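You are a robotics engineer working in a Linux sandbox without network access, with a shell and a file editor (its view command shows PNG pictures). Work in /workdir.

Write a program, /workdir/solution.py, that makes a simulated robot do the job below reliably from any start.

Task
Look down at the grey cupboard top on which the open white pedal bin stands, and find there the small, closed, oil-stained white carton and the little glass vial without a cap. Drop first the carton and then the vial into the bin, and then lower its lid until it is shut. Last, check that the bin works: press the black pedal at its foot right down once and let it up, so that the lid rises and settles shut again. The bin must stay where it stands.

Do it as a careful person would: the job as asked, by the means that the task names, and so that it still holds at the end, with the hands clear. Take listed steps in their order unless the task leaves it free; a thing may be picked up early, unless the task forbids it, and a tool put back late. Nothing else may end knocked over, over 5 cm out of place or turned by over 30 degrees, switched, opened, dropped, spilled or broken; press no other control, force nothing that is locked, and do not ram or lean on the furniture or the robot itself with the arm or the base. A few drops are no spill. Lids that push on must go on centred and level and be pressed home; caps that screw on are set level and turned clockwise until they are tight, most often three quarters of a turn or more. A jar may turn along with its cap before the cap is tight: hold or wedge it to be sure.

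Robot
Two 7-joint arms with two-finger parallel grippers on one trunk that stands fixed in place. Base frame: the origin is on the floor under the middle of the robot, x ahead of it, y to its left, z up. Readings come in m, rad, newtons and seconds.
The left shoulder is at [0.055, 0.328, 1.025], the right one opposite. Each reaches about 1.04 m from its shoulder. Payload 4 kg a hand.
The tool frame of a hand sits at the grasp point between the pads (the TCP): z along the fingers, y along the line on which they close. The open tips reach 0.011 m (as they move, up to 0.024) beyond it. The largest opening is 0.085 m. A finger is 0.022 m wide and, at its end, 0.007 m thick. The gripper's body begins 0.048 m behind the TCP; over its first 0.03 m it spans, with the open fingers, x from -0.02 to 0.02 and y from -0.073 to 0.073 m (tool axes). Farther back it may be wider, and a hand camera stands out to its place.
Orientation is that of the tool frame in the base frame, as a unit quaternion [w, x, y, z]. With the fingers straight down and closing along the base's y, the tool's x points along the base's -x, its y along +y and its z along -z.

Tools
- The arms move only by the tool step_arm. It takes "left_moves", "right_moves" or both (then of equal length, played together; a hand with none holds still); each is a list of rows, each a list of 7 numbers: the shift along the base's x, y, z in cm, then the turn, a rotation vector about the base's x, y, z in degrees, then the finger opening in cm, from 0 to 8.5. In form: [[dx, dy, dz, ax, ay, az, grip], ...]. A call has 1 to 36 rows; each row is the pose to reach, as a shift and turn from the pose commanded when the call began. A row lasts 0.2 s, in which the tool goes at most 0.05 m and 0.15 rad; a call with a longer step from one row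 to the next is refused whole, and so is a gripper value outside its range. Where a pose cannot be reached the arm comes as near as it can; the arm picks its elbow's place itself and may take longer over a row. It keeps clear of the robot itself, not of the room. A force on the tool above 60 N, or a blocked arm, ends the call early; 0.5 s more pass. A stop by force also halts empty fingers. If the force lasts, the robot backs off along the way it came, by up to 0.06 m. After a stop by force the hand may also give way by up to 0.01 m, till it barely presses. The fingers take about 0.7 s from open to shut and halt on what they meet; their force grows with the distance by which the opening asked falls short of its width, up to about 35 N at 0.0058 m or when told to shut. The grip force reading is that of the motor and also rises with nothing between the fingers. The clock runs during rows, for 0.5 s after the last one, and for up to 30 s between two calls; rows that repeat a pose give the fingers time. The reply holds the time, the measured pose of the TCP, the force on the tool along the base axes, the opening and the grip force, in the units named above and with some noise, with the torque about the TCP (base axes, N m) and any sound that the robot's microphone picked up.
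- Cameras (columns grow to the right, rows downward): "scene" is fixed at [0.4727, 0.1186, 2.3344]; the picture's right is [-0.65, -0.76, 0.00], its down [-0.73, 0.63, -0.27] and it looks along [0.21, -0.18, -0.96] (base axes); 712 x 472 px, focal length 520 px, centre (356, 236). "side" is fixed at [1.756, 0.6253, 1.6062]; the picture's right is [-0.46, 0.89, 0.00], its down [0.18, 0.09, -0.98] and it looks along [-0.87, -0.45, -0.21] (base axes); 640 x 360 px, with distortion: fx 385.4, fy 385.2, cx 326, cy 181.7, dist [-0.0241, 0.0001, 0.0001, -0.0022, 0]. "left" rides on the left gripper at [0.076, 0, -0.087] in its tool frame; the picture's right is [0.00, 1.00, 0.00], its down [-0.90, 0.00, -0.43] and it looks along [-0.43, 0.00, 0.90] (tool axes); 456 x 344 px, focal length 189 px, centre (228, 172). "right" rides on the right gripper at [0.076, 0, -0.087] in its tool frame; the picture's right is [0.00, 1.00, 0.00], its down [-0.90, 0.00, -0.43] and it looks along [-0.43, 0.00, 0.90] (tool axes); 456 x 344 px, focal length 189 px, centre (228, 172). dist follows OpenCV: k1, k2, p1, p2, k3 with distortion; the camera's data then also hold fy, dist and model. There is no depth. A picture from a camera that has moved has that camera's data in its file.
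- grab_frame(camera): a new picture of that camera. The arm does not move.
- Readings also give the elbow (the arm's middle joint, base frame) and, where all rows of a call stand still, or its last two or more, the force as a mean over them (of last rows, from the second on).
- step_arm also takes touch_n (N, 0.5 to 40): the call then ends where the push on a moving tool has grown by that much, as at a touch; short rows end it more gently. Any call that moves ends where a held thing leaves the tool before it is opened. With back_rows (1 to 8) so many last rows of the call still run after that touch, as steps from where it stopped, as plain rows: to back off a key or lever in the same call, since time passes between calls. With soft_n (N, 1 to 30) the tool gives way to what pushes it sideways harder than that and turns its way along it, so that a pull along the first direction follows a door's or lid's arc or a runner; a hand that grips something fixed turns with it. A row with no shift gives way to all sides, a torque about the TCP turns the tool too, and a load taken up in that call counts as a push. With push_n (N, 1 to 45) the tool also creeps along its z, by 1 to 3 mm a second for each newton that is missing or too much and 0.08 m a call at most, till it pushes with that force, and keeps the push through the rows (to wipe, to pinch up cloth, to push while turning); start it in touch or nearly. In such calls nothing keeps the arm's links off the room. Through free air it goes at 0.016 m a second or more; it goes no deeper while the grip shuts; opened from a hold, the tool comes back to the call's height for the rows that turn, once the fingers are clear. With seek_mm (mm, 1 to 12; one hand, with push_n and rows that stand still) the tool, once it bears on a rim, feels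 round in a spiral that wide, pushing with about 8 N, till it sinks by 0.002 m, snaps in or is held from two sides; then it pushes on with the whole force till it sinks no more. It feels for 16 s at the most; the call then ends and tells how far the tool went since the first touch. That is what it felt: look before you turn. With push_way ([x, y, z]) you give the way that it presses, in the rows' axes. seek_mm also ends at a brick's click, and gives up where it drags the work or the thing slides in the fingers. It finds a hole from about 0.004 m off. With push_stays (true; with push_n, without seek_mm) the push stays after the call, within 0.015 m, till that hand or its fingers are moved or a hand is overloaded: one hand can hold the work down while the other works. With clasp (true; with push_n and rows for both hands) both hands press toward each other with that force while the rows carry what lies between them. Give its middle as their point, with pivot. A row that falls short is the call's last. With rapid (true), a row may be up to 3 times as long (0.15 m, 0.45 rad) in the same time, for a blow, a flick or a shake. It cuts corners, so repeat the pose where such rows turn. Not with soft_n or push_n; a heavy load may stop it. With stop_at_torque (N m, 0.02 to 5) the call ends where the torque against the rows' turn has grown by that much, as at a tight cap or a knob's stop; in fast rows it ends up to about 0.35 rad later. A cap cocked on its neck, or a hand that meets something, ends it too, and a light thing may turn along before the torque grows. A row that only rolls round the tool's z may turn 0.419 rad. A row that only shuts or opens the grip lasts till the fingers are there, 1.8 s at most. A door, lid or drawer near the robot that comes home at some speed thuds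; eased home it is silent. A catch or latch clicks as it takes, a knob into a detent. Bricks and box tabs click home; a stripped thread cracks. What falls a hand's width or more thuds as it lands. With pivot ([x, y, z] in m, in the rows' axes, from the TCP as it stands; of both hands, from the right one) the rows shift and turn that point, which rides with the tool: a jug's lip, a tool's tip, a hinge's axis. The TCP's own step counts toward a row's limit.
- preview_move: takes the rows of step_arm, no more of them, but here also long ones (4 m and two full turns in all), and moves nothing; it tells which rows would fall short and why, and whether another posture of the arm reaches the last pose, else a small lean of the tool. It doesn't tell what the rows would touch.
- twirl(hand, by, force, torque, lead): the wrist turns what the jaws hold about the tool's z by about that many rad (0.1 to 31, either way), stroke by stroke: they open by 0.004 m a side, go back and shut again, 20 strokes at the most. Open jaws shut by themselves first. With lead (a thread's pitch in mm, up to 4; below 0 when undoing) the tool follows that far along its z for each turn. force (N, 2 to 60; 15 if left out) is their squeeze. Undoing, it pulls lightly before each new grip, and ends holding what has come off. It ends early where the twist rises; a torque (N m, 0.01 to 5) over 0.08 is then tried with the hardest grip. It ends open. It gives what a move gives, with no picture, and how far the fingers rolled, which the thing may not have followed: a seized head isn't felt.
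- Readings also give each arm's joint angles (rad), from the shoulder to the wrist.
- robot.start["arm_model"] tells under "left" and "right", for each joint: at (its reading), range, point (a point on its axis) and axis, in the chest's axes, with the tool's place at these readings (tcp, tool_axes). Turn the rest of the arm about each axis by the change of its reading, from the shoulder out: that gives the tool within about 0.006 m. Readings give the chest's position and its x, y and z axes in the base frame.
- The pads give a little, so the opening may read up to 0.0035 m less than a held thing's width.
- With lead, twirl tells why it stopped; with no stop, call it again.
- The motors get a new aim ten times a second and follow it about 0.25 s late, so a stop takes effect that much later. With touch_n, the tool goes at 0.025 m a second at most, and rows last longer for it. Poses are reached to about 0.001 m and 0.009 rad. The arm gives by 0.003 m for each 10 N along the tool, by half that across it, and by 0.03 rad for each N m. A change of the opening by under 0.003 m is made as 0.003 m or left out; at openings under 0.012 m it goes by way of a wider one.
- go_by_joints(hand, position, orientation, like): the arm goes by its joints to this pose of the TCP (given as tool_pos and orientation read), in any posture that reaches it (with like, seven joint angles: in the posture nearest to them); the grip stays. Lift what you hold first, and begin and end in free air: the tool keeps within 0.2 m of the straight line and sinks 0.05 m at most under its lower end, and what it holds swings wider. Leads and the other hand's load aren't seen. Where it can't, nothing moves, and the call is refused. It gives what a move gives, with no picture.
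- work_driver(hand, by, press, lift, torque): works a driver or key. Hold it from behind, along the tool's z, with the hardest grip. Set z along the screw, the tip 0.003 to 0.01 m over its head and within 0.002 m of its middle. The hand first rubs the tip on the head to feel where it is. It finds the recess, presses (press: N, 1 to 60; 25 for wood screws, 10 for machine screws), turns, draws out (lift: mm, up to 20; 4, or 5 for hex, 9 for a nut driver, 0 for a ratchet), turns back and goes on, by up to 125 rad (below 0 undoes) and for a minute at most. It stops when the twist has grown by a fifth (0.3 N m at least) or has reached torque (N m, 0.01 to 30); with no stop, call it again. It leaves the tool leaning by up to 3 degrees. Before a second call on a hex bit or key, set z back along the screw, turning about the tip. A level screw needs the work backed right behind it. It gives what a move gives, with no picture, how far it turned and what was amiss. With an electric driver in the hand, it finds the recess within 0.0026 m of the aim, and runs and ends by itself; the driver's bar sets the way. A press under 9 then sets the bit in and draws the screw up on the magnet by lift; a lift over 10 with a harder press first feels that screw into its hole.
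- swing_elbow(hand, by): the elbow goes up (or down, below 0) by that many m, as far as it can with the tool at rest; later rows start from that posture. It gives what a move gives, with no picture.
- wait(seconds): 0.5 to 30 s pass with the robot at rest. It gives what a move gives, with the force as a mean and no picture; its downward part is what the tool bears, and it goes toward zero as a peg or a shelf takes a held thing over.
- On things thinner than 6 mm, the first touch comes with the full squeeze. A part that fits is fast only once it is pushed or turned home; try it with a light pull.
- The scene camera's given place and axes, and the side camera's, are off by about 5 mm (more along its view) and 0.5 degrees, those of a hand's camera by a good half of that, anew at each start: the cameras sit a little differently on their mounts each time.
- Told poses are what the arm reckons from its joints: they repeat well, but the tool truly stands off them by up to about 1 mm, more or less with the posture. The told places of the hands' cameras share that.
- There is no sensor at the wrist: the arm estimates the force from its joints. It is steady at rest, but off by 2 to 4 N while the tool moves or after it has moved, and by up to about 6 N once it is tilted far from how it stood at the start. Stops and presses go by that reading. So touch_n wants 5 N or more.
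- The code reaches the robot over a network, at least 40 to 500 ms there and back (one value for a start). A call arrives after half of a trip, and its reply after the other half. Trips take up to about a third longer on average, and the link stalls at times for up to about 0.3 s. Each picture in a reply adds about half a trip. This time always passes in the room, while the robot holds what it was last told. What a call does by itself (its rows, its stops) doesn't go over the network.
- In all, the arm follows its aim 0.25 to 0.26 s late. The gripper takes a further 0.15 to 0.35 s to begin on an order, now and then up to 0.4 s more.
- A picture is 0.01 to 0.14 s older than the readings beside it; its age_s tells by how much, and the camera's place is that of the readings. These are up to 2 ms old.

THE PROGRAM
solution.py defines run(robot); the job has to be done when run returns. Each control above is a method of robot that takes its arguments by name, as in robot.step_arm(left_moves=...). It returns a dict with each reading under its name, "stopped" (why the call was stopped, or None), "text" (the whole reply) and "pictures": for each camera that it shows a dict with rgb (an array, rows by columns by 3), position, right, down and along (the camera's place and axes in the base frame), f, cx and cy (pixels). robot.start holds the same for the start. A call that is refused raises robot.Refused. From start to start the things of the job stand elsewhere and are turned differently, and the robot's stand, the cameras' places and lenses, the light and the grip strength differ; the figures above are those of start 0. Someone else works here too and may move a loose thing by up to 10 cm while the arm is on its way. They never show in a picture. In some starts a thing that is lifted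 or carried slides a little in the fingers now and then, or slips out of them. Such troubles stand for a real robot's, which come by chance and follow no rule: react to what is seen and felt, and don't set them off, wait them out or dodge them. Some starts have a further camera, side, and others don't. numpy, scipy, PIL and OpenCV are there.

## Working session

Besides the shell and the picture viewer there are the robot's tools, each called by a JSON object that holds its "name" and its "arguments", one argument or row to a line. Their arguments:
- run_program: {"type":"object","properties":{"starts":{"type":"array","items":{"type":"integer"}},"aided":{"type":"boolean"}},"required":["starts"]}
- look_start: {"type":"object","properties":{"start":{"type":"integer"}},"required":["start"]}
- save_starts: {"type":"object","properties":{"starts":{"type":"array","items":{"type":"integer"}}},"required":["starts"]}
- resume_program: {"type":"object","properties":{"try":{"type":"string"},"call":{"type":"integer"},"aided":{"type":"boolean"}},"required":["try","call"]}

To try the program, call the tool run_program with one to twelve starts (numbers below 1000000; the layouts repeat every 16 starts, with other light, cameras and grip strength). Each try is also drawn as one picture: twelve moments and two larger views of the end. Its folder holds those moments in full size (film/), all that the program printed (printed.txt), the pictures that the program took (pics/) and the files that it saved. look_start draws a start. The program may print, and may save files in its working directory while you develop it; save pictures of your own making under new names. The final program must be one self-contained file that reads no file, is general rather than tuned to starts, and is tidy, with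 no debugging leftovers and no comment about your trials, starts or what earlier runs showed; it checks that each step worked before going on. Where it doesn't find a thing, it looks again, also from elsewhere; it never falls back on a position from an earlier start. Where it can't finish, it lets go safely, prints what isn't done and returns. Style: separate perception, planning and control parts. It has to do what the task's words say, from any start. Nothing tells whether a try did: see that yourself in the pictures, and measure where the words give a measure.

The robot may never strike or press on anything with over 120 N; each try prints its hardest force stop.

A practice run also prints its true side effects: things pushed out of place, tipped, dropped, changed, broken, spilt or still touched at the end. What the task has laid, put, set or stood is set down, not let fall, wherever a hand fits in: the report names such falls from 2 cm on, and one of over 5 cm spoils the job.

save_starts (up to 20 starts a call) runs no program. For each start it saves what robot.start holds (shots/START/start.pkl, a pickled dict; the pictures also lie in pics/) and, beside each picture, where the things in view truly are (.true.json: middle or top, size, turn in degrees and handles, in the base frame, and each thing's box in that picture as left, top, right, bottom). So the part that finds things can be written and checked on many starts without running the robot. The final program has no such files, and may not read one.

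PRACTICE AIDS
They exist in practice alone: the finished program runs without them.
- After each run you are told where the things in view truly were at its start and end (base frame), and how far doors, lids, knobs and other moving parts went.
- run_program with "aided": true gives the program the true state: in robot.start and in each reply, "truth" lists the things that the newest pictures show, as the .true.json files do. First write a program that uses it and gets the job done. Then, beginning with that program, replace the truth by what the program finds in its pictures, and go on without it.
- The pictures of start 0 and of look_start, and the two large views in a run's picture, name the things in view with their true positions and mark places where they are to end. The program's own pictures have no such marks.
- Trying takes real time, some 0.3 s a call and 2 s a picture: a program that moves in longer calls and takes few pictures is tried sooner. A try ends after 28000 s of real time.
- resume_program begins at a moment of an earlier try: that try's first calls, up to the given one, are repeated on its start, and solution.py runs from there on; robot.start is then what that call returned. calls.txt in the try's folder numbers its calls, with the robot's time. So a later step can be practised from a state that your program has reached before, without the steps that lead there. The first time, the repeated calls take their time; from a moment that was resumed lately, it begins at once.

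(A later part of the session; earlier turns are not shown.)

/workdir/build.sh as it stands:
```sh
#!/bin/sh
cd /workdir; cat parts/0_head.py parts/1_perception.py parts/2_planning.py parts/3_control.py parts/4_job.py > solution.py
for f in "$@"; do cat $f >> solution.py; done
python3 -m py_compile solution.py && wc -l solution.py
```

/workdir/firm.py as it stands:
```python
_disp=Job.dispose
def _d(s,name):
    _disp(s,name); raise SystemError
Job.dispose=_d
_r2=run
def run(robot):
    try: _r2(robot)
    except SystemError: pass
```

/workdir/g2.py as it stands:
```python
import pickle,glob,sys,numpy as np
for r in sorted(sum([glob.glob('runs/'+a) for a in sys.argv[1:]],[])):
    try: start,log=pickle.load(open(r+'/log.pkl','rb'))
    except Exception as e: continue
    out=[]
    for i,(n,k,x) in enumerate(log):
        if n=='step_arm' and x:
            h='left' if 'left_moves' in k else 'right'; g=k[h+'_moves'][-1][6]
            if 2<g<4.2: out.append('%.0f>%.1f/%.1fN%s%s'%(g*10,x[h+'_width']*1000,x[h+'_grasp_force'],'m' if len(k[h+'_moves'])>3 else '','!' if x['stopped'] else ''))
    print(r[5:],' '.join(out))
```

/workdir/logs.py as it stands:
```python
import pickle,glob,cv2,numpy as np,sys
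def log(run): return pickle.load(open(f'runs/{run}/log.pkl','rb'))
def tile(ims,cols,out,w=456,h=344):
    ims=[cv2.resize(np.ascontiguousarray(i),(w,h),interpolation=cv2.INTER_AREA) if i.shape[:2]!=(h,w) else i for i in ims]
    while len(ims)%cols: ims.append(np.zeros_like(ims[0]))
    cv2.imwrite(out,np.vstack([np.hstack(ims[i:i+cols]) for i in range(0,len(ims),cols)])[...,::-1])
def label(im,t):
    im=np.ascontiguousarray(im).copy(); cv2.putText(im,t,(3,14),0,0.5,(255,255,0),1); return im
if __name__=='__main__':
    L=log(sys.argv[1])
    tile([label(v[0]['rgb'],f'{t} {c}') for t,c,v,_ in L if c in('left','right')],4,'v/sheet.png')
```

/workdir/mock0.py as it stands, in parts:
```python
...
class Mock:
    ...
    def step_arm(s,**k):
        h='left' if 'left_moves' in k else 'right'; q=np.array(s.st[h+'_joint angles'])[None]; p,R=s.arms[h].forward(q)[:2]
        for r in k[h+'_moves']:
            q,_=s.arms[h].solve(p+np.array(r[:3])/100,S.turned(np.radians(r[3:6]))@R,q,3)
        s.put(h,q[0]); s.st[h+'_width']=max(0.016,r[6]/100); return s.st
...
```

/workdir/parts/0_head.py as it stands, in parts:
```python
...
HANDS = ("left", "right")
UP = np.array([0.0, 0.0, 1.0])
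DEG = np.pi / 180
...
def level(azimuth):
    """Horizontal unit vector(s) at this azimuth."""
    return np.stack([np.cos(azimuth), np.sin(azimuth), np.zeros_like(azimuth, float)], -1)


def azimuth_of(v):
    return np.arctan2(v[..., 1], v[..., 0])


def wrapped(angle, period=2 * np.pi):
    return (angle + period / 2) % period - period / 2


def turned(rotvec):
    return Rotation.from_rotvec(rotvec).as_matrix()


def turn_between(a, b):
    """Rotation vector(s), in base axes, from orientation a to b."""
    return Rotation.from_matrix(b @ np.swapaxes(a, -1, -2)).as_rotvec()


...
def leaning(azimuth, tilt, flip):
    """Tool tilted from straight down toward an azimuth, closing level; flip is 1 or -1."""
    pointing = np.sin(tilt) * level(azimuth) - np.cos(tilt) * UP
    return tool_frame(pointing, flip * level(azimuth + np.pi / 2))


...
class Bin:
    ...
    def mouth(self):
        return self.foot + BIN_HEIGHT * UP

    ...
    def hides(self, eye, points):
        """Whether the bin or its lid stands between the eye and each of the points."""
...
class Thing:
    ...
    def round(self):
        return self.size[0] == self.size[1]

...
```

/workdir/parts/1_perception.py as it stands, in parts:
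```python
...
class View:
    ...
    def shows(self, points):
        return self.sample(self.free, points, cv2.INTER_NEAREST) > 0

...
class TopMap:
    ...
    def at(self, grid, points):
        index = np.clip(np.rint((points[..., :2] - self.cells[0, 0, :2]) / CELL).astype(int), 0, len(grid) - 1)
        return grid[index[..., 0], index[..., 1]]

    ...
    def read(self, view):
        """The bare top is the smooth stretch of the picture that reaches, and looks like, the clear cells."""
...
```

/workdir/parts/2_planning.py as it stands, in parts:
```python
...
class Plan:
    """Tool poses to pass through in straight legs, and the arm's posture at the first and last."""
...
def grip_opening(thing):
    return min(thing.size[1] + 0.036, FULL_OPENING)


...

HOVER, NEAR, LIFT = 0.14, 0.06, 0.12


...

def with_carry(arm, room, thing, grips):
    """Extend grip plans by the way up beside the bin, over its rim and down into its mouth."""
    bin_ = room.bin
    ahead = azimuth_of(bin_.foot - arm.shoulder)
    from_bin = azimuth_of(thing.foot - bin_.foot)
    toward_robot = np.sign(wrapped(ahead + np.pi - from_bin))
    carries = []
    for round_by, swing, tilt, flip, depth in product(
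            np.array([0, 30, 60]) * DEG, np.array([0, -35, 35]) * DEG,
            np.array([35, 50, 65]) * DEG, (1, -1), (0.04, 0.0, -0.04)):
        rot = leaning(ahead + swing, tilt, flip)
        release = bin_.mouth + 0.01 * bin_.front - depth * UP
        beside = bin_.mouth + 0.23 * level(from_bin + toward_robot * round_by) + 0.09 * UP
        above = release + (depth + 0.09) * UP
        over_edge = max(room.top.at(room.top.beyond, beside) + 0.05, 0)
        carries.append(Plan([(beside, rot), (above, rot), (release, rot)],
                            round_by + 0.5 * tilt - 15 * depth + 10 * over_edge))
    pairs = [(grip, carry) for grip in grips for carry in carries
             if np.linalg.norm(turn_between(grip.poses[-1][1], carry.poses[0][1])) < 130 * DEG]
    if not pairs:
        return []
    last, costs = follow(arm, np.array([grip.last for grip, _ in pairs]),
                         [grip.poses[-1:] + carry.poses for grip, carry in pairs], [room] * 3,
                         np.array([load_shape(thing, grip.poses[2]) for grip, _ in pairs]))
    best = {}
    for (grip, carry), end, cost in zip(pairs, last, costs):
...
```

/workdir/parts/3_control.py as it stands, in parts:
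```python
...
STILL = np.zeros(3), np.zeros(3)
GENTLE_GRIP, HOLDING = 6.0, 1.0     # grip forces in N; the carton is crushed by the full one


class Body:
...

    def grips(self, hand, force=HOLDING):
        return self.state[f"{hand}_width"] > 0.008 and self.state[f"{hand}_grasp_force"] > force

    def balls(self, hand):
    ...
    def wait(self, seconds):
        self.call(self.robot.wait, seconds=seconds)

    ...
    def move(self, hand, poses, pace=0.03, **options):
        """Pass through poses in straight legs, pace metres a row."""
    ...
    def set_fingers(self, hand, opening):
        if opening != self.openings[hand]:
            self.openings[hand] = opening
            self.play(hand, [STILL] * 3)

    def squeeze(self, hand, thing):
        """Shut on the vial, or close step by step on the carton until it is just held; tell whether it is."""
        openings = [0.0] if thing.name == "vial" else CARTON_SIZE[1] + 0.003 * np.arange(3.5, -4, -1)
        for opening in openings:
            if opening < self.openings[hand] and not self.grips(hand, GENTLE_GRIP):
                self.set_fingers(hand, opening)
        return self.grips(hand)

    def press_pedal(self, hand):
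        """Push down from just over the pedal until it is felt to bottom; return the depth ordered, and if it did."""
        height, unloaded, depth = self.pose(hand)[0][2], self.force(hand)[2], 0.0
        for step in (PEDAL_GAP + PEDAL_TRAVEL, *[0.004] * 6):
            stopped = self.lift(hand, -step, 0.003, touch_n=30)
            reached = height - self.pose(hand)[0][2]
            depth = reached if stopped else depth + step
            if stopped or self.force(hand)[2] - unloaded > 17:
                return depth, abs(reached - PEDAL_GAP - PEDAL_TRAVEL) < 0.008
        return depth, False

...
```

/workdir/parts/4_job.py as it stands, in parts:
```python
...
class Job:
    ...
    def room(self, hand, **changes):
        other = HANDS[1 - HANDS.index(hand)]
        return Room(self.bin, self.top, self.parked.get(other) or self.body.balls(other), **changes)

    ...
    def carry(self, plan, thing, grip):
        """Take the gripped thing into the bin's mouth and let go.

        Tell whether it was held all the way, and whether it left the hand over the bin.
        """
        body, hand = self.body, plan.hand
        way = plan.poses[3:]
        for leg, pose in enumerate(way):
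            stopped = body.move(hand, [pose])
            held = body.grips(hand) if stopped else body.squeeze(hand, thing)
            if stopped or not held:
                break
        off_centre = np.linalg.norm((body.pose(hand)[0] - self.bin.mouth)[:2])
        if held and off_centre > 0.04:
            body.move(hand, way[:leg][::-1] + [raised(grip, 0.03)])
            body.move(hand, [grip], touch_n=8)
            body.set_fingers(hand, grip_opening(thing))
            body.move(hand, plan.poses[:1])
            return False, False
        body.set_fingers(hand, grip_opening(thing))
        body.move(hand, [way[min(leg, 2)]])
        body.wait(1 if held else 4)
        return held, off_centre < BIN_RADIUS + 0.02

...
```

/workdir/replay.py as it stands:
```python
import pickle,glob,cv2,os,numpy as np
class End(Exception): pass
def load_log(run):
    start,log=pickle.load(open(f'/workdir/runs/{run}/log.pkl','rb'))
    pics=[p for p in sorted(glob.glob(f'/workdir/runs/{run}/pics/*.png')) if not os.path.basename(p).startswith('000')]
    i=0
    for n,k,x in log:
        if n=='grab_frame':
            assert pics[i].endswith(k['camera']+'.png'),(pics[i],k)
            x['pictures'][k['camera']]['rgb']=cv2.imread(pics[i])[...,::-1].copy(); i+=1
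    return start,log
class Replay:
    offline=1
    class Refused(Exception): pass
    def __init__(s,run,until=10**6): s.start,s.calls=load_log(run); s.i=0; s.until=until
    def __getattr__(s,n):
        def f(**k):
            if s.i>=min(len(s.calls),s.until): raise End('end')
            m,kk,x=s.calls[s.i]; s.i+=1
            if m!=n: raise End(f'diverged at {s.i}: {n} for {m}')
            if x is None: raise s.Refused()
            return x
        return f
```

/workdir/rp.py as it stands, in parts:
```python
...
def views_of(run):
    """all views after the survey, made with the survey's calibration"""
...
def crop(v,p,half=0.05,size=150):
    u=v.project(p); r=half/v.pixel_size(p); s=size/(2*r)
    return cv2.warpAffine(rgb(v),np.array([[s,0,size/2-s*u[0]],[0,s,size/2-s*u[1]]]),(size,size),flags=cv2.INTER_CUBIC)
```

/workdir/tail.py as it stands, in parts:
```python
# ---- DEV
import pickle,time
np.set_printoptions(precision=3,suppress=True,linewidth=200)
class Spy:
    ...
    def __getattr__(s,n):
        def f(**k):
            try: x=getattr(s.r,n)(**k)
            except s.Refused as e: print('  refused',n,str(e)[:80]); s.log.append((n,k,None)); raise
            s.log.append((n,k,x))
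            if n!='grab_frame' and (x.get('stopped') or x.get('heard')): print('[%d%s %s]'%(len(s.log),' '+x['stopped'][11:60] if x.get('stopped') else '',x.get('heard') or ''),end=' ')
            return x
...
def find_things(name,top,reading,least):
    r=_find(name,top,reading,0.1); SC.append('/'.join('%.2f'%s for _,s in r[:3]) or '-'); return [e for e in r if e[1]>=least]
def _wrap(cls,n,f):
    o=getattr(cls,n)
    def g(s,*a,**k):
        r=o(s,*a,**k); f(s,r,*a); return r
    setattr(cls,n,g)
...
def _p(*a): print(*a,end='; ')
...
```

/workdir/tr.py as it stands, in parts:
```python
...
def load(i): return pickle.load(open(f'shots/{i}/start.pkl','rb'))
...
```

{"name": "run_program", "arguments": {
  "starts": [4,29,55,70,71,75],
  "aided": true
}}

```text
start 4: the program ran to its end; ended at 130 s after 52 calls; force stops 0; side effects: none; picture: runs/019_start4/film.png
truly, at the start (base frame, m): oil-stained carton middle [0.626, 0.443, 0.88], turned 84.0 degrees; bin top [0.68, -0.014, 0.884], turned -135.0 degrees; capless vial middle [0.643, -0.25, 0.877], turned 169.0 degrees; pedal bin lid middle [0.785, -0.119, 1.334], turned to 94.0 degrees (shut 0.0, open 94.0); pedal middle [0.574, 0.092, 0.899], turned to -0.0 degrees (shut 0.0, open 6.0); carton lid middle [0.626, 0.443, 0.902], turned to -0.0 degrees (shut 0.0, open 165.0)
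truly, at the end (base frame, m): oil-stained carton middle [0.73, -0.018, 0.904], turned 69.0 degrees; bin top [0.68, -0.014, 0.884], turned -135.0 degrees; capless vial middle [0.643, -0.25, 0.877], turned 169.0 degrees; pedal bin lid middle [0.785, -0.119, 1.334], turned to 94.0 degrees (shut 0.0, open 94.0); pedal middle [0.574, 0.092, 0.899], turned to -0.0 degrees (shut 0.0, open 6.0); pedal bin middle [0.68, -0.014, 1.032], turned -135.0 degrees; carton lid middle [0.73, -0.018, 0.926], turned to -0.0 degrees (shut 0.0, open 165.0); spray bottle trigger middle [0.42, -0.828, 1.045], turned to -0.0 degrees (shut 0.0, open 20.0)
truly, parts that move: pedal bin lid turns from 0 (shut) to 94 (open) degrees: 94 at the start, 94 to 94 on the way, 94 at the end; pedal turns from 0 (shut) to 6 (open) degrees: -0 at the start, -0 to -0 on the way, -0 at the end; carton lid turns from 0 (shut) to 165 (open) degrees: -0 at the start, -0 to 1.1 on the way, -0 at the end; spray bottle trigger turns from 0 (shut) to 20 (open) degrees: -0 at the start, -0 to -0 on the way, -0 at the end
bin 0.680 -0.014 0.861 134.8; #28 carton 0.626 0.442 174 0.86(6); #31 c l 1.4; grip 0.80 0.87  13.5N; [47 thud]

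start 29: the program ran to its end; ended at 104 s after 52 calls; force stops 0; side effects: none; picture: runs/019_start29/film.png
truly, at the start (base frame, m): oil-stained carton middle [0.661, 0.691, 0.88], turned -97.0 degrees; capless vial middle [0.674, -0.048, 0.877], turned -162.0 degrees; pedal bin lid middle [0.815, 0.175, 1.334], turned to 94.0 degrees (shut 0.0, open 94.0); pedal middle [0.604, 0.386, 0.899], turned to -0.0 degrees (shut 0.0, open 6.0); spray bottle trigger middle [0.52, -0.628, 1.045], turned to -0.0 degrees (shut 0.0, open 20.0); sponge middle [0.52, -0.518, 0.836]; spray bottle middle [0.52, -0.665, 0.955], turned -90.0 degrees
truly, at the end (base frame, m): oil-stained carton middle [0.712, 0.286, 0.904], turned -95.0 degrees; bin top [0.71, 0.28, 0.884], turned -135.0 degrees; capless vial middle [0.674, -0.048, 0.877], turned -162.0 degrees; pedal bin lid middle [0.815, 0.175, 1.334], turned to 94.0 degrees (shut 0.0, open 94.0); pedal middle [0.604, 0.386, 0.899], turned to -0.0 degrees (shut 0.0, open 6.0); spray bottle trigger middle [0.52, -0.628, 1.045], turned to -0.0 degrees (shut 0.0, open 20.0); pedal bin middle [0.71, 0.28, 1.032], turned -135.0 degrees; carton lid middle [0.712, 0.286, 0.926], turned to 0.9 degrees (shut 0.0, open 165.0)
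truly, parts that move: pedal bin lid turns from 0 (shut) to 94 (open) degrees: 94 at the start, 94 to 94 on the way, 94 at the end; pedal turns from 0 (shut) to 6 (open) degrees: -0 at the start, -0 to -0 on the way, -0 at the end; spray bottle trigger turns from 0 (shut) to 20 (open) degrees: -0 at the start, -0 to -0 on the way, -0 at the end; carton lid turns from 0 (shut) to 165 (open) degrees: -0 at the start, -0 to 1.4 on the way, 0.9 at the end
bin 0.713 0.280 0.861 134.9; #27 carton 0.662 0.692 173 0.70(6); #31 c l 2.2; grip 0.74 0.76  11.3N; [47 thud]

start 55: the program ran to its end; ended at 117 s after 54 calls; force stops 0; side effects: none; picture: runs/019_start55/film.png
truly, at the start (base frame, m): oil-stained carton middle [0.628, 0.34, 0.88], turned -120.0 degrees; bin top [0.654, 0.08, 0.884], turned -135.0 degrees; capless vial middle [0.636, -0.135, 0.877], turned 71.0 degrees; pedal bin lid middle [0.759, -0.025, 1.334], turned to 94.0 degrees (shut 0.0, open 94.0); pedal middle [0.548, 0.186, 0.899], turned to -0.0 degrees (shut 0.0, open 6.0); carton lid middle [0.628, 0.34, 0.902], turned to -0.0 degrees (shut 0.0, open 165.0); pedal bin middle [0.654, 0.08, 1.032], turned -135.0 degrees
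truly, at the end (base frame, m): bin top [0.654, 0.08, 0.884], turned -135.0 degrees; capless vial middle [0.636, -0.135, 0.877], turned 71.0 degrees; pedal bin lid middle [0.759, -0.025, 1.334], turned to 94.0 degrees (shut 0.0, open 94.0); pedal middle [0.548, 0.186, 0.899], turned to -0.0 degrees (shut 0.0, open 6.0); pedal bin middle [0.654, 0.08, 1.032], turned -135.0 degrees; carton lid middle [0.69, 0.069, 0.926], turned to -0.0 degrees (shut 0.0, open 165.0); spray bottle trigger middle [0.52, -0.828, 1.045], turned to -0.0 degrees (shut 0.0, open 20.0)
truly, parts that move: pedal bin lid turns from 0 (shut) to 94 (open) degrees: 94 at the start, 94 to 94 on the way, 94 at the end; pedal turns from 0 (shut) to 6 (open) degrees: -0 at the start, -0 to -0 on the way, -0 at the end; carton lid turns from 0 (shut) to 165 (open) degrees: -0 at the start, -0 to -0 on the way, -0 at the end; spray bottle trigger turns from 0 (shut) to 20 (open) degrees: -0 at the start, -0 to -0 on the way, -0 at the end; rear dust flap turns from 0 (shut) to 150 (open) degrees: -0 at the start, -0 to -0 on the way, -0 at the end
bin 0.653 0.080 0.861 134.8; #30 carton 0.628 0.338 150 0.83(6); #33 c l 1.0; grip 0.74 0.79  9.8N; [49 thud]

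start 70: the program ran to its end; ended at 176 s after 76 calls; force stops 0; side effects: none; picture: runs/019_start70/film.png
truly, at the start (base frame, m): oil-stained carton middle [0.615, 0.203, 0.88], turned -148.0 degrees; capless vial middle [0.595, -0.368, 0.877], turned 170.0 degrees; pedal bin lid middle [0.785, -0.201, 1.334], turned to 94.0 degrees (shut 0.0, open 94.0); pedal middle [0.574, 0.01, 0.899], turned to -0.0 degrees (shut 0.0, open 6.0); carton lid middle [0.615, 0.203, 0.902], turned to -0.0 degrees (shut 0.0, open 165.0); pedal bin middle [0.68, -0.096, 1.032], turned -135.0 degrees
truly, at the end (base frame, m): oil-stained carton middle [0.696, -0.086, 0.903], turned 107.0 degrees; bin top [0.68, -0.096, 0.884], turned -135.0 degrees; capless vial middle [0.595, -0.368, 0.877], turned 170.0 degrees; pedal bin lid middle [0.785, -0.201, 1.334], turned to 94.0 degrees (shut 0.0, open 94.0); pedal middle [0.574, 0.01, 0.899], turned to -0.0 degrees (shut 0.0, open 6.0); pedal bin middle [0.68, -0.096, 1.032], turned -135.0 degrees; spray bottle trigger middle [0.42, -0.878, 1.045], turned to -0.0 degrees (shut 0.0, open 20.0)
truly, parts that move: pedal bin lid turns from 0 (shut) to 94 (open) degrees: 94 at the start, 94 to 94 on the way, 94 at the end; pedal turns from 0 (shut) to 6 (open) degrees: -0 at the start, -0 to -0 on the way, -0 at the end; carton lid turns from 0 (shut) to 165 (open) degrees: -0 at the start, -0 to 0.4 on the way, -0 at the end; spray bottle trigger turns from 0 (shut) to 20 (open) degrees: -0 at the start, -0 to -0 on the way, -0 at the end
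bin 0.681 -0.096 0.859 135.1; #29 carton 0.618 0.204 122 0.66(6); #32 c l 1.4; grip 0.79 0.78  8.4N; [45 row 9 (left hand): the held thing left the tool;  thud] LOST False; #54 carton 0.667 0.084 134 0.57(3); #57 c l 3.7; grip 0.42 0.45  6.7N; [71 thud]

start 71: the program ran to its end; ended at 115 s after 54 calls; force stops 0; side effects: none; picture: runs/019_start71/film.png
truly, at the start (base frame, m): oil-stained carton middle [0.628, 0.34, 0.88], turned -120.0 degrees; bin top [0.654, 0.08, 0.884], turned -135.0 degrees; capless vial middle [0.636, -0.135, 0.877], turned 71.0 degrees; pedal bin lid middle [0.759, -0.025, 1.334], turned to 94.0 degrees (shut 0.0, open 94.0); pedal middle [0.548, 0.186, 0.899], turned to -0.0 degrees (shut 0.0, open 6.0); carton lid middle [0.628, 0.34, 0.902], turned to -0.0 degrees (shut 0.0, open 165.0); pedal bin middle [0.654, 0.08, 1.032], turned -135.0 degrees
truly, at the end (base frame, m): oil-stained carton middle [0.701, 0.056, 0.904], turned -120.0 degrees; bin top [0.654, 0.08, 0.884], turned -135.0 degrees; capless vial middle [0.636, -0.135, 0.877], turned 71.0 degrees; pedal bin lid middle [0.759, -0.025, 1.334], turned to 94.0 degrees (shut 0.0, open 94.0); pedal middle [0.548, 0.186, 0.899], turned to -0.0 degrees (shut 0.0, open 6.0); pedal bin middle [0.654, 0.08, 1.032], turned -135.0 degrees; carton lid middle [0.701, 0.056, 0.926], turned to 0.5 degrees (shut 0.0, open 165.0); spray bottle trigger middle [0.52, -0.828, 1.045], turned to -0.0 degrees (shut 0.0, open 20.0)
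truly, parts that move: pedal bin lid turns from 0 (shut) to 94 (open) degrees: 94 at the start, 94 to 94 on the way, 94 at the end; pedal turns from 0 (shut) to 6 (open) degrees: -0 at the start, -0 to -0 on the way, -0 at the end; carton lid turns from 0 (shut) to 165 (open) degrees: -0 at the start, -0 to 2.1 on the way, 0.5 at the end; spray bottle trigger turns from 0 (shut) to 20 (open) degrees: -0 at the start, -0 to -0 on the way, -0 at the end
bin 0.654 0.081 0.860 135.0; #30 carton 0.628 0.341 150 0.84(6); #33 c l 1.0; grip 0.72 0.81  11.1N; [49 thud]

start 75: the program ran to its end; ended at 150 s after 68 calls; force stops 0; side effects: none; picture: runs/019_start75/film.png
truly, at the start (base frame, m): oil-stained carton middle [0.877, -0.13, 0.88], turned 27.0 degrees; capless vial middle [0.506, -0.472, 0.877], turned 175.0 degrees; pedal bin lid middle [0.703, -0.526, 1.334], turned to 94.0 degrees (shut 0.0, open 94.0); pedal middle [0.703, -0.228, 0.899], turned to -0.0 degrees (shut 0.0, open 6.0); pedal bin middle [0.703, -0.378, 1.032], turned 180.0 degrees
truly, at the end (base frame, m): oil-stained carton middle [0.895, -0.122, 0.88], turned 25.0 degrees; capless vial middle [0.506, -0.472, 0.877], turned 175.0 degrees; pedal bin lid middle [0.703, -0.526, 1.334], turned to 94.0 degrees (shut 0.0, open 94.0); pedal middle [0.703, -0.228, 0.899], turned to -0.0 degrees (shut 0.0, open 6.0)
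truly, parts that move: pedal bin lid turns from 0 (shut) to 94 (open) degrees: 94 at the start, 94 to 94 on the way, 94 at the end; pedal turns from 0 (shut) to 6 (open) degrees: -0 at the start, -0 to -0 on the way, -0 at the end; carton lid turns from 0 (shut) to 165 (open) degrees: -0 at the start, -0 to -0 on the way, -0 at the end; rear dust flap turns from 0 (shut) to 150 (open) degrees: -0 at the start, -0 to -0 on the way, -0 at the end
bin 0.705 -0.380 0.858 89.6; #30 carton 0.879 -0.130 117 0.59(6); #33 c r 5.9; grip 0.63 0.62  6.7N; [41 row 3 (right hand): the held thing left the tool; ] LOST False; #48 carton 0.889 -0.125 114 0.68(2); #51 c r 6.7; grip 0.73 0.58  7.6N; [59 row 3 (right hand): the held thing left the tool; ] LOST False; #66 carton 0.898 -0.121 115 0.59(2); Stopped, as there is no free way to the carton. Not done: drop the carton into it, drop the vial into it, lower its lid, check its pedal, clear the hands.
```

```bash
cd /workdir && python3 g2.py '019*'
```

```text
019_start29 40>39.3/0.0N 36>37.3/2.5N 34>37.3/11.3N 34>37.3/11.2Nm 34>37.3/11.4Nm 34>37.3/11.2Nm 34>37.0/11.4Nm
019_start4 40>39.2/0.1N 36>37.1/2.5N 34>37.1/13.5N 34>37.1/13.8Nm 34>37.1/13.6Nm 34>37.1/14.2Nm 34>36.8/13.4N
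019_start55 40>39.2/0.1N 36>37.2/2.8N 34>36.7/9.8N 34>36.7/9.9Nm 34>36.7/9.8Nm 34>36.7/10.1Nm 34>36.7/10.2Nm
019_start70 40>39.2/0.0N 36>37.2/2.1N 34>37.2/8.4N 34>37.2/8.3Nm 34>33.6/0.1Nm! 40>43.2/6.7N 40>43.2/7.2Nm 40>43.2/7.2Nm 40>42.8/6.5Nm 40>42.8/6.2Nm
019_start71 40>39.1/0.0N 36>37.5/2.5N 34>37.3/11.1N 34>37.3/10.7Nm 34>37.3/10.4Nm 34>36.8/10.7Nm 34>36.8/11.0Nm
019_start75 
```

```bash
cd /workdir && python3 - <<'E'
import pickle
for r in ('019_start4','019_start70','019_start29'):
    s,log=pickle.load(open(f'/workdir/runs/{r}/log.pkl','rb'))
    print(r,[(i,len(k['left_moves']),round(k['left_moves'][-1][6],2)) for i,(n,k,x) in enumerate(log,1) if n=='step_arm' and 'left_moves' in k and k['left_moves'][-1][6]<4.2])
E
cat > solution.py <<'E'
def run(robot):
    s=robot.start; w=s['left_width']*100
    print(w,s['left_grasp_force'])
    for g in (w-0.7,w-1.0,w-1.3,0):
        x=robot.step_arm(left_moves=[[0,0,0,0,0,0,g]]*6)
        print('%.2f'%g,x['left_width'],x['left_grasp_force'],x.get('heard'))
E
```

```text
019_start4 [(40, 3, 3.95), (41, 3, 3.65), (42, 3, 3.35), (43, 6, 3.35), (44, 14, 3.35), (45, 9, 3.35), (46, 3, 3.35)]
019_start70 [(41, 3, 3.95), (42, 3, 3.65), (43, 3, 3.35), (44, 6, 3.35), (45, 11, 3.35), (66, 3, 3.95), (67, 6, 3.95), (68, 11, 3.95), (69, 9, 3.95), (70, 4, 3.95)]
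019_start29 [(40, 3, 3.95), (41, 3, 3.65), (42, 3, 3.35), (43, 6, 3.35), (44, 13, 3.35), (45, 9, 3.35), (46, 4, 3.35)]
```

{"name": "resume_program", "arguments": {
  "try": "019_start4",
  "call": 42,
  "aided": true
}}

```text
start 4: the program ran to its end; ended at 116 s after 4 calls; force stops 0; side effects: stained carton is still touched; stained carton lid is still touched; picture: runs/020_start4/film.png
truly, at the start (base frame, m): oil-stained carton middle [0.626, 0.443, 0.88], turned 84.0 degrees; bin top [0.68, -0.014, 0.884], turned -135.0 degrees; capless vial middle [0.643, -0.25, 0.877], turned 169.0 degrees; pedal bin lid middle [0.785, -0.119, 1.334], turned to 94.0 degrees (shut 0.0, open 94.0); pedal middle [0.574, 0.092, 0.899], turned to -0.0 degrees (shut 0.0, open 6.0); carton lid middle [0.626, 0.443, 0.902], turned to -0.0 degrees (shut 0.0, open 165.0)
truly, at the end (base frame, m): oil-stained carton middle [0.626, 0.443, 0.881], turned 84.0 degrees; bin top [0.68, -0.014, 0.884], turned -135.0 degrees; capless vial middle [0.643, -0.25, 0.877], turned 169.0 degrees; pedal bin lid middle [0.785, -0.119, 1.334], turned to 94.0 degrees (shut 0.0, open 94.0); pedal middle [0.574, 0.092, 0.899], turned to -0.0 degrees (shut 0.0, open 6.0); carton lid middle [0.626, 0.443, 0.902], turned to 0.0 degrees (shut 0.0, open 165.0); pack of surface wipes middle [0.85, 0.336, 0.886], turned -93.0 degrees; spray bottle trigger middle [0.42, -0.828, 1.045], turned to -0.0 degrees (shut 0.0, open 20.0)
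truly, parts that move: pedal bin lid turns from 0 (shut) to 94 (open) degrees: 94 at the start, 94 to 94 on the way, 94 at the end; pedal turns from 0 (shut) to 6 (open) degrees: -0 at the start, -0 to -0 on the way, -0 at the end; carton lid turns from 0 (shut) to 165 (open) degrees: -0 at the start, -0 to -0 on the way, 0 at the end; spray bottle trigger turns from 0 (shut) to 20 (open) degrees: -0 at the start, -0 to -0 on the way, -0 at the end
3.71 13.5
3.01 0.0368 25.3 None
2.71 0.0368 25.7 None
2.41 0.0368 25.5 None
0.00 0.0368 25.3 None
```

{"name": "resume_program", "arguments": {
  "try": "019_start70",
  "call": 66,
  "aided": true
}}

```text
start 70: the program ran to its end; ended at 163 s after 4 calls; force stops 0; side effects: stained carton is still touched; stained carton lid is still touched; picture: runs/021_start70/film.png
truly, at the start (base frame, m): oil-stained carton middle [0.615, 0.203, 0.88], turned -148.0 degrees; capless vial middle [0.595, -0.368, 0.877], turned 170.0 degrees; pedal bin lid middle [0.785, -0.201, 1.334], turned to 94.0 degrees (shut 0.0, open 94.0); pedal middle [0.574, 0.01, 0.899], turned to -0.0 degrees (shut 0.0, open 6.0); carton lid middle [0.615, 0.203, 0.902], turned to -0.0 degrees (shut 0.0, open 165.0); pedal bin middle [0.68, -0.096, 1.032], turned -135.0 degrees
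truly, at the end (base frame, m): oil-stained carton middle [0.667, 0.083, 0.885], turned -50.0 degrees; capless vial middle [0.595, -0.368, 0.877], turned 170.0 degrees; pedal bin lid middle [0.785, -0.201, 1.334], turned to 94.0 degrees (shut 0.0, open 94.0); pedal middle [0.574, 0.01, 0.899], turned to -0.0 degrees (shut 0.0, open 6.0); carton lid middle [0.652, 0.068, 0.886], turned to -0.0 degrees (shut 0.0, open 165.0); pedal bin middle [0.68, -0.096, 1.032], turned -135.0 degrees; roll of bin bags middle [0.869, -0.026, 0.886], turned -86.0 degrees; pack of surface wipes middle [0.85, 0.254, 0.886], turned -93.0 degrees; box of nitrile gloves middle [0.84, -0.326, 0.893], turned -90.0 degrees; spray bottle trigger middle [0.42, -0.878, 1.045], turned to -0.0 degrees (shut 0.0, open 20.0)
truly, parts that move: pedal bin lid turns from 0 (shut) to 94 (open) degrees: 94 at the start, 94 to 94 on the way, 94 at the end; pedal turns from 0 (shut) to 6 (open) degrees: -0 at the start, -0 to -0 on the way, -0 at the end; carton lid turns from 0 (shut) to 165 (open) degrees: -0 at the start, -0 to 0.4 on the way, -0 at the end; spray bottle trigger turns from 0 (shut) to 20 (open) degrees: -0 at the start, -0 to -0 on the way, -0 at the end
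4.32 7.3
3.62 0.0432 14.8 None
3.32 0.0432 25.4 None
3.02 0.0432 24.8 None
0.00 0.0432 25.2 None
```

```bash
cd /workdir && for r in 007 008 009 010 011; do echo == $r; cat runs/${r}_start4/solution.py | head -12; head -2 runs/${r}_start4/calls.txt; tail -2 runs/${r}_start4/calls.txt; done; ls runs/011_start4/pics
```

```text
== 007
def run(robot):
    print(robot.start.get('heard'), robot.start['left_width'])
    robot.wait(seconds=0.5)
1 0.4 s grab_frame
2 1.1 s grab_frame
32 79.4 s step_arm
33 80.9 s wait
== 008
def run(robot):
    print(robot.start.get('heard'), robot.start['left_width'])
    robot.wait(seconds=0.5)
1 0.4 s grab_frame
2 1.1 s grab_frame
41 115.0 s step_arm
42 116.5 s wait
== 009
def run(robot):
    print(robot.start['left_tool_pos'], robot.start['left_orientation'])
    for g in (4.0, 3.8, 3.7, 3.6, 3.5, 3.4, 3.3, 3.2, 3.0, 2.0, 0):
        robot.step_arm(left_moves=[[0,0,0,0,0,0,5.0]]*3)
        r = robot.step_arm(left_moves=[[0,0,0,0,0,0,g]]*4)
        print(g, r['left_width'], r['left_grasp_force'], r.get('heard'), r['left_contact_force'])
        if r.get('heard'): break
1 0.4 s grab_frame
2 1.1 s grab_frame
51 136.3 s step_arm
52 139.3 s step_arm
== 010
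def run(robot):
    print(robot.start['left_tool_pos'], robot.start['left_orientation'])
    for g in (4.0, 3.8, 3.7, 3.6, 3.5, 3.4, 3.3, 3.2, 3.0, 2.0, 0):
        robot.step_arm(left_moves=[[0,0,0,0,0,0,5.0]]*3)
        r = robot.step_arm(left_moves=[[0,0,0,0,0,0,g]]*4)
        print(g, r['left_width'], r['left_grasp_force'], r.get('heard'), r['left_contact_force'])
        if r.get('heard'): break
1 0.4 s grab_frame
2 1.1 s grab_frame
48 111.9 s step_arm
49 114.3 s step_arm
== 011
def run(robot):
    for g in (4.2, 3.9, 3.6, 3.3, 3.0, 0):
        r = robot.step_arm(left_moves=[[0,0,0,0,0,0,g]]*4)
        p = robot.grab_frame(camera='left')
        t = [x for x in p['truth'] if 'carton' in x['name']][0]
        print(g, r['left_width'], r['left_grasp_force'], r.get('heard'), r['left_contact_force'], t['centre'], t['yaw'], t['tilt'], t['size'])
        r = robot.wait(seconds=1)
        print('   ', r['left_width'], r['left_grasp_force'], r.get('heard'))
1 0.4 s grab_frame
2 1.1 s grab_frame
57 139.6 s grab_frame
58 141.9 s wait
059_left.json
059_left.png
062_left.json
062_left.png
066_left.json
066_left.png
070_left.json
070_left.png
073_left.json
073_left.png
077_left.json
077_left.png
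```

```bash
cd /workdir && python3 -c "
import cv2,numpy as np
from logs import tile,label
r='runs/011_start4/pics/'
ims=[label(cv2.resize(cv2.imread(r+n+'.png')[100:344,90:370,::-1].copy(),None,fx=1.5,fy=1.5),n) for n in ['059_left','070_left','073_left','077_left']]
tile(ims,4,'v/a.png',420,366)
"
```

```text
(no output)
```

View /workdir/v/a.png

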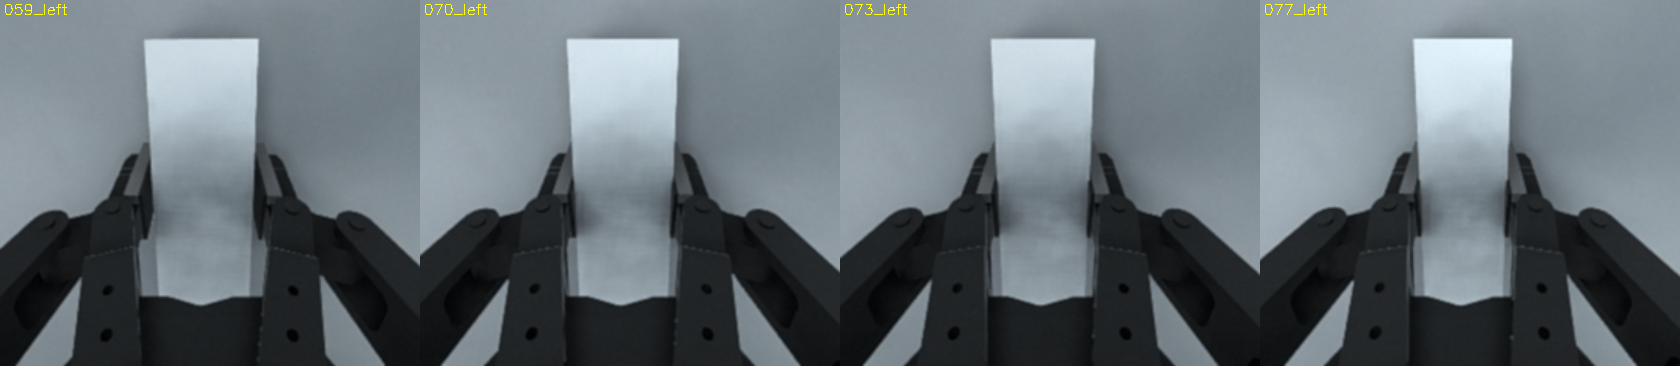

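```bash
cd /workdir && python3 - <<'E'
p='parts/3_control.py'; s=open(p).read()
s=s.replace("GENTLE_GRIP, HOLDING = 6.0, 1.0     # grip forces in N; the carton is crushed by the full one\n",
"CARTON_OPENINGS = np.linspace(0.05, 0.032, 7)       # a sudden or a full squeeze can crush the carton\n")
s=s.replace('''    def grips(self, hand, force=HOLDING):
        return self.state[f"{hand}_width"] > 0.008 and self.state[f"{hand}_grasp_force"] > force
''','''    def grips(self, hand):
        return self.state[f"{hand}_width"] > 0.008 and self.state[f"{hand}_grasp_force"] > 1.5
''')
a=s.index('        """Shut on the vial'); b=s.index('    def press_pedal')
s=s[:a]+'''        """Shut on the vial, or close step by step on the carton; tell whether it is held."""
        for opening in CARTON_OPENINGS if thing.name == "carton" else [0.0]:
            self.set_fingers(hand, opening)
        return self.grips(hand)

'''+s[b:]
open(p,'w').write(s)
p='parts/4_job.py'; s=open(p).read()
s=s.replace("held = body.grips(hand) if stopped else body.squeeze(hand, thing)","held = body.grips(hand)")
open(p,'w').write(s)
E
./build.sh tail.py firm.py; time python3 t11.py carton '016_*' '019_start70' '019_start75'
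```

```text
1526 solution.py
farU 71 81 60/6 60 52 72/6 70 66 67 64 73/10 - - 48/5 52 65 69 71/8 80 71 73 84 69 82 66 81 70 84 70 34 65 - 74
nearL 60 64 46 64 67 74 82 70 44(70#52) 56 42(70#58) 44(70#60)
nearU 72 80 75 75 70 81 86 76 80 82 82 81 73 61 71 78 72 79 61 47 36(51#60) 38/10(51#62) 26/10(51#75) 30(51#79) 49/9 38(51#87) 37(51#107) 53 43(51#146) 28/10(51#164) 27(51#180) 49 54 78 73 85 53 57 43(52#57) 77 82 84 86 76 82 77 70 66 80 83 79 78 73 70 79 65 79 78 59 59 61 68 73 58 59
sceneU 46 60 66 68 56 44 83 51 64 78
FP near [38] far [44, 42]
real	3m12.008s
user	3m57.894s
sys	0m16.155s
```

```bash
cd /workdir && cat > t14.py <<'E'
exec(open('rp.py').read())
name=sys.argv[1]; key={'vial':'capless vial','carton':'oil-stained carton'}[name]
ims=[]
for spec in sys.argv[2:]:
    r,idx=spec.split(':'); B,top,V,sv=views_of(r); idx=[int(i) for i in idx.split(',') if i]
    for i,c,v,T,now in V:
        if (i in idx or not idx and c in HANDS) and key in T:
            p=np.array(T[key]['centre']); rd=top.read(v)
            if not idx and (np.linalg.norm(p-v.eye)>0.5 or not v.shows(p[None,None]).all() or B.hides(v.eye,p[None]).any()): continue
            F=find_things(name,top,rd,0.0); f=[(g,s) for g,s in F if np.linalg.norm((g.foot-p)[:2])<0.03]
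            h=0.13 if name=='carton' else 0.07
            im=crop(v,p,h,220)
            ims.append(label(im,'%s#%d %s'%(r[9:],i,'%d'%(100*f[0][1]) if f else '-')))
tile(ims[:32],8,'v/a.png',220,220)
E
python3 t14.py carton 016_start51:60,62,75,79,87,107,146,164,180 019_start70:52,58,60 016_start52:57
```

```text
(no output)
```

View /workdir/v/a.png

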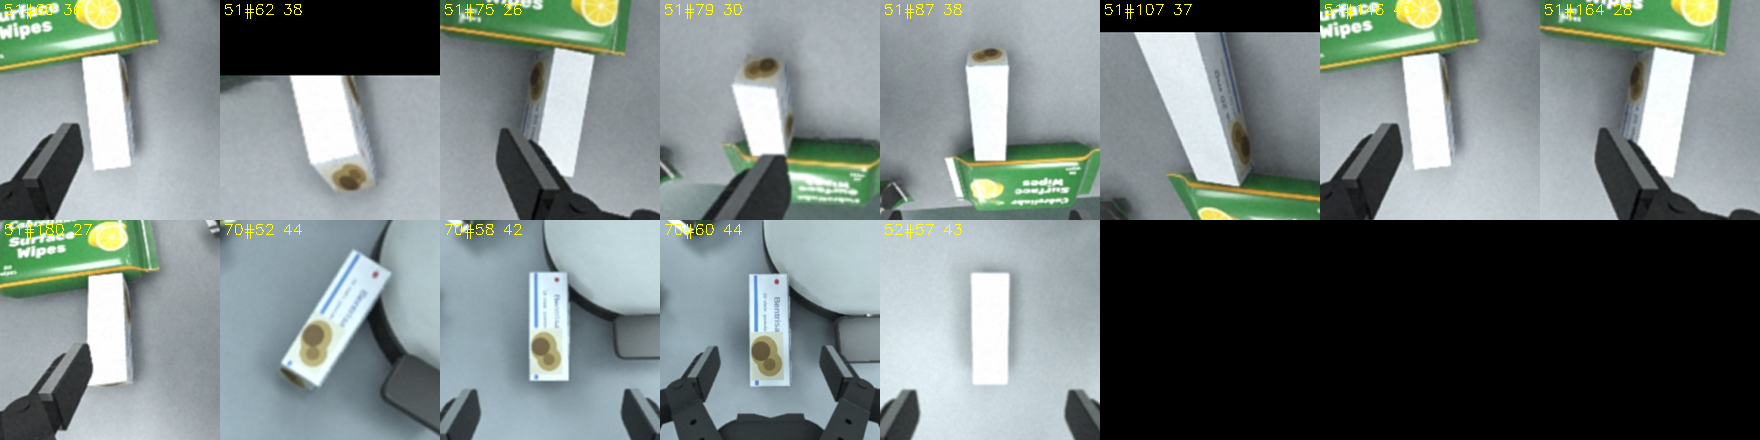

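```bash
cd /workdir && nproc; python3 - <<'E'
import pickle
d=pickle.load(open('/workdir/runs/006_start4/log.pkl','rb'))
log=d[1] if isinstance(d,tuple) else d
for i,e in list(enumerate(log,1))[26:34]:
    n,k,x=e[:3]
    print(i,n,len(k.get('left_moves',[])),x.get('left_tool_pos'),x.get('left_width'),x.get('left_grasp_force'),x.get('stopped'),x.get('heard'))
E
grep -l "left the tool" runs/*/printed.txt; grep -o "\[[0-9]* row [0-9]* ([a-z]* hand): the held[^]]*\]" runs/013*/printed.txt runs/01[456]*/printed.txt
```

```text
2
runs/006_start4/printed.txt
runs/013_start29/printed.txt
runs/016_start55/printed.txt
runs/018_start75/printed.txt
runs/019_start70/printed.txt
runs/019_start75/printed.txt
runs/016_start55/printed.txt:[45 row 8 (left hand): the held thing left the tool;  thud]Traceback (most recent call last):
  File "<stdin>", line 6, in <module>
AttributeError: 'str' object has no attribute 'get'
```

```bash
cd /workdir && grep -B4 -A2 "left the tool" runs/006_start4/printed.txt | cut -c1-260; echo; grep -B3 -A1 "left the tool" runs/013_start29/printed.txt | cut -c1-260; python3 - <<'E'
import pickle
s,log=pickle.load(open('/workdir/runs/016_start55/log.pkl','rb'))
print(log[44][2]['text'][:900])
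E
```

```text
None
{'name': 'oil-stained carton', 'centre': [0.626, 0.443, 0.88], 'size': [0.038, 0.118, 0.041], 'yaw': 84.0, 'tilt': 0, 'foot_top_z': [0.86, 0.901]}
None
width 0.0371 26.5
carry stopped in row 19 (left hand): the held thing left the tool; the commanded pose is now the measured one 0.0 0.4 [-0.025  0.199  0.09 ] [ 0.67 -0.36 -0.65]
{'name': 'oil-stained carton', 'centre': [0.538, 0.342, 0.882], 'size': [0.038, 0.118, 0.041], 'yaw': 30.0, 'tilt': 180, 'foot_top_z': [0.862, 0.903]}
left cost 0.10 route 1 q [ 0.43  0.44  0.74  1.32 -0.31  1.45 -2.88] off 0.03 z [ 0.05  0.   -1.  ] x [-1.   -0.03 -0.05] 83.2

#27 carton [0.662 0.692] 174 0.118 0.53 0.62/0.31/0.27 0.69/0.69 0.70/0.34/0.32 0.27/0.26 0.72
#30 carton left cost 2.5 [ 0.22  0.15 -0.96]
#41 grip [-0.3 -0.9  0. ] 0.77 0.84/0.84 w 0.0373 5.9
  #43 step stopped in row 9 (left hand): the held thing left the tool; the comman thud
#46 carry False False
clock: 94.6
left_tool_pos: [0.6298, 0.3286, 1.109]
left_orientation: [0.018, 0.964, -0.243, 0.104]
left_contact_force: [1.1, 1.0, 1.0]
left_wrist_torque: [-0.24, 0.1, -0.05]
left_width: 0.0353
left_grasp_force: 0.0
left_joint angles: [0.147, 0.494, 0.375, 1.045, -0.295, 1.456, 0.674]
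left_elbow: [0.26, 0.306, 1.394]
right_tool_pos: [0.35, -0.5344, 1.3243]
right_orientation: [0.067, 0.931, -0.293, 0.206]
right_contact_force: [0.6, -0.1, -0.3]
right_wrist_torque: [-0.13, 0.22, 0.11]
right_width: 0.0851
right_grasp_force: 0.0
right_joint angles: [-1.967, 0.368, -2.143, 1.117, 0.628, 1.82, -0.48]
right_elbow: [-0.011, -0.4589, 1.419]
left joints allow a turn about the tool's z of: [2.618, -4.014]
chest position: [-0.0, 0.0002, 1.0247]
chest axes: [[1.0, 0.0001, 0.0], [-0.0001, 1.0, 0.0], [0.0, 0.0, 1.0]]
heard: thud
stopped in row 8 (left hand): the held thing left the tool; the commanded po
```

```bash
cd /workdir && python3 - <<'E'
p='parts/2_planning.py'; s=open(p).read()
a=s.index('def with_carry'); b=s.index('    pairs = [(grip, carry)')
s=s[:a]+'''def with_carry(arm, room, thing, grips):
    """Extend grip plans by the way up, best straight up, then over the bin's rim and down into its mouth."""
    bin_ = room.bin
    ahead = azimuth_of(bin_.foot - arm.shoulder)
    from_bin, out = azimuth_of(thing.foot - bin_.foot), max(np.linalg.norm(thing.foot - bin_.foot), BESIDE)
    round_by = 30 * DEG * np.sign(wrapped(ahead + np.pi - from_bin))
    offsets = [out * level(from_bin)] + [BESIDE * level(from_bin + steps * round_by) for steps in range(3)]
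    carries = []
    for offset, swing, tilt, flip, depth in product(
            offsets, np.array([0, -35, 35]) * DEG, np.array([35, 50, 65]) * DEG, (1, -1), (0.04, 0.0, -0.04)):
        rot = leaning(ahead + swing, tilt, flip)
        release = bin_.mouth + 0.01 * bin_.front - depth * UP
        beside, above = bin_.mouth + offset + OVER_RIM * UP, release + (depth + OVER_RIM) * UP
        sideways = np.linalg.norm(offset - offsets[0])
        over_edge = max(room.top.at(room.top.beyond, beside) + 0.05, 0)
        carries.append(Plan([(beside, rot), (above, rot), (release, rot)],
                            6 * sideways + 0.5 * tilt - 15 * depth + 10 * over_edge))
'''+s[b:]
s=s.replace("HOVER, NEAR, LIFT = 0.14, 0.06, 0.12\n","HOVER, NEAR, LIFT = 0.14, 0.06, 0.12        # from the grip\nBESIDE, OVER_RIM = 0.23, 0.09               # from the bin's axis, and from its mouth\n")
open(p,'w').write(s)
E
cat > drop2.py <<'E'
DROPS={'carton':3,'vial':0}
_carry=Job.carry
def _truth(s,name):
    key={'vial':'capless vial','carton':'oil-stained carton'}[name]
    for n,k,x in s.body.robot.log[::-1][:40]:
        for t in (x or {}).get('truth',[]):
            if t['name']==key: return '%.3f %.3f %.3f y%.0f t%.0f r%.3f'%(*t['centre'],t['yaw'],t.get('tilt',0),np.linalg.norm((t['centre']-s.bin.foot)[:2]))
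def _drop(s,plan,thing,grip):
    if not DROPS[thing.name]: return _carry(s,plan,thing,grip)
    DROPS[thing.name]-=1; b=s.body; h=plan.hand
    rng=np.random.default_rng(int(abs(thing.foot[1])*1e6)); u=rng.uniform(-1,1.2)
    a,e,f=plan.poses[3:6]
    if b.move(h,[a]) or not b.grips(h): _p('LOST-LIFT'); b.set_fingers(h,grip_opening(thing)); b.wait(4); return False,False
    if u>0:
        d=e[0]-f[0]; r=np.linalg.norm(d); rr=r+min(u,1)*(0.145-r); st=b.move(h,[e,(f[0]+d*rr/r,e[1])]); print('\nDROP r%.2f'%rr,end=' ')
    else: st=b.move(h,[(a[0]-u*(e[0]-a[0]),turned(-u*turn_between(a[1],e[1]))@a[1])]); print('\nDROP up%.2f'%-u,end=' ')
    b.set_fingers(h,grip_opening(thing)); b.move(h,[e]); b.wait(4)
    return False,False
Job.carry=_drop
_wrap(Job,'locate',lambda s,r,n,*l:_p('T',_truth(s,n)))
_disp=Job.dispose
def _d(s,name):
    if DROPS[name]:
        try: _disp(s,name); _p('OK')
        except Trouble as e: _p('TROUBLE',e)
    if name=='vial': raise SystemError
Job.dispose=_d
_r2=run
def run(robot):
    try: _r2(robot)
    except SystemError: pass
E
sed -i "s/^DROPS=.*/DROPS={'carton':3,'vial':2}/" drop2.py
python3 - <<'E'
p='/workdir/tail.py'; s=open(p).read()
s=s.replace("""print('[%d%s %s]'%(len(s.log),' '+x['stopped'][11:60] if x.get('stopped') else '',x.get('heard') or ''),end=' ')""","""(x.get('stopped') or 'crack' in x['heard'] or not QUIET) and print('[%d%s %s]'%(len(s.log),' '+x['stopped'][11:60] if x.get('stopped') else '',x.get('heard') or ''),end=' ')""")
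s=s.replace("import pickle,time","import pickle,time\nQUIET=False")
open(p,'w').write(s)
E
echo "QUIET=True" >> drop2.py; ./build.sh tail.py drop2.py
```

```text
1552 solution.py
```

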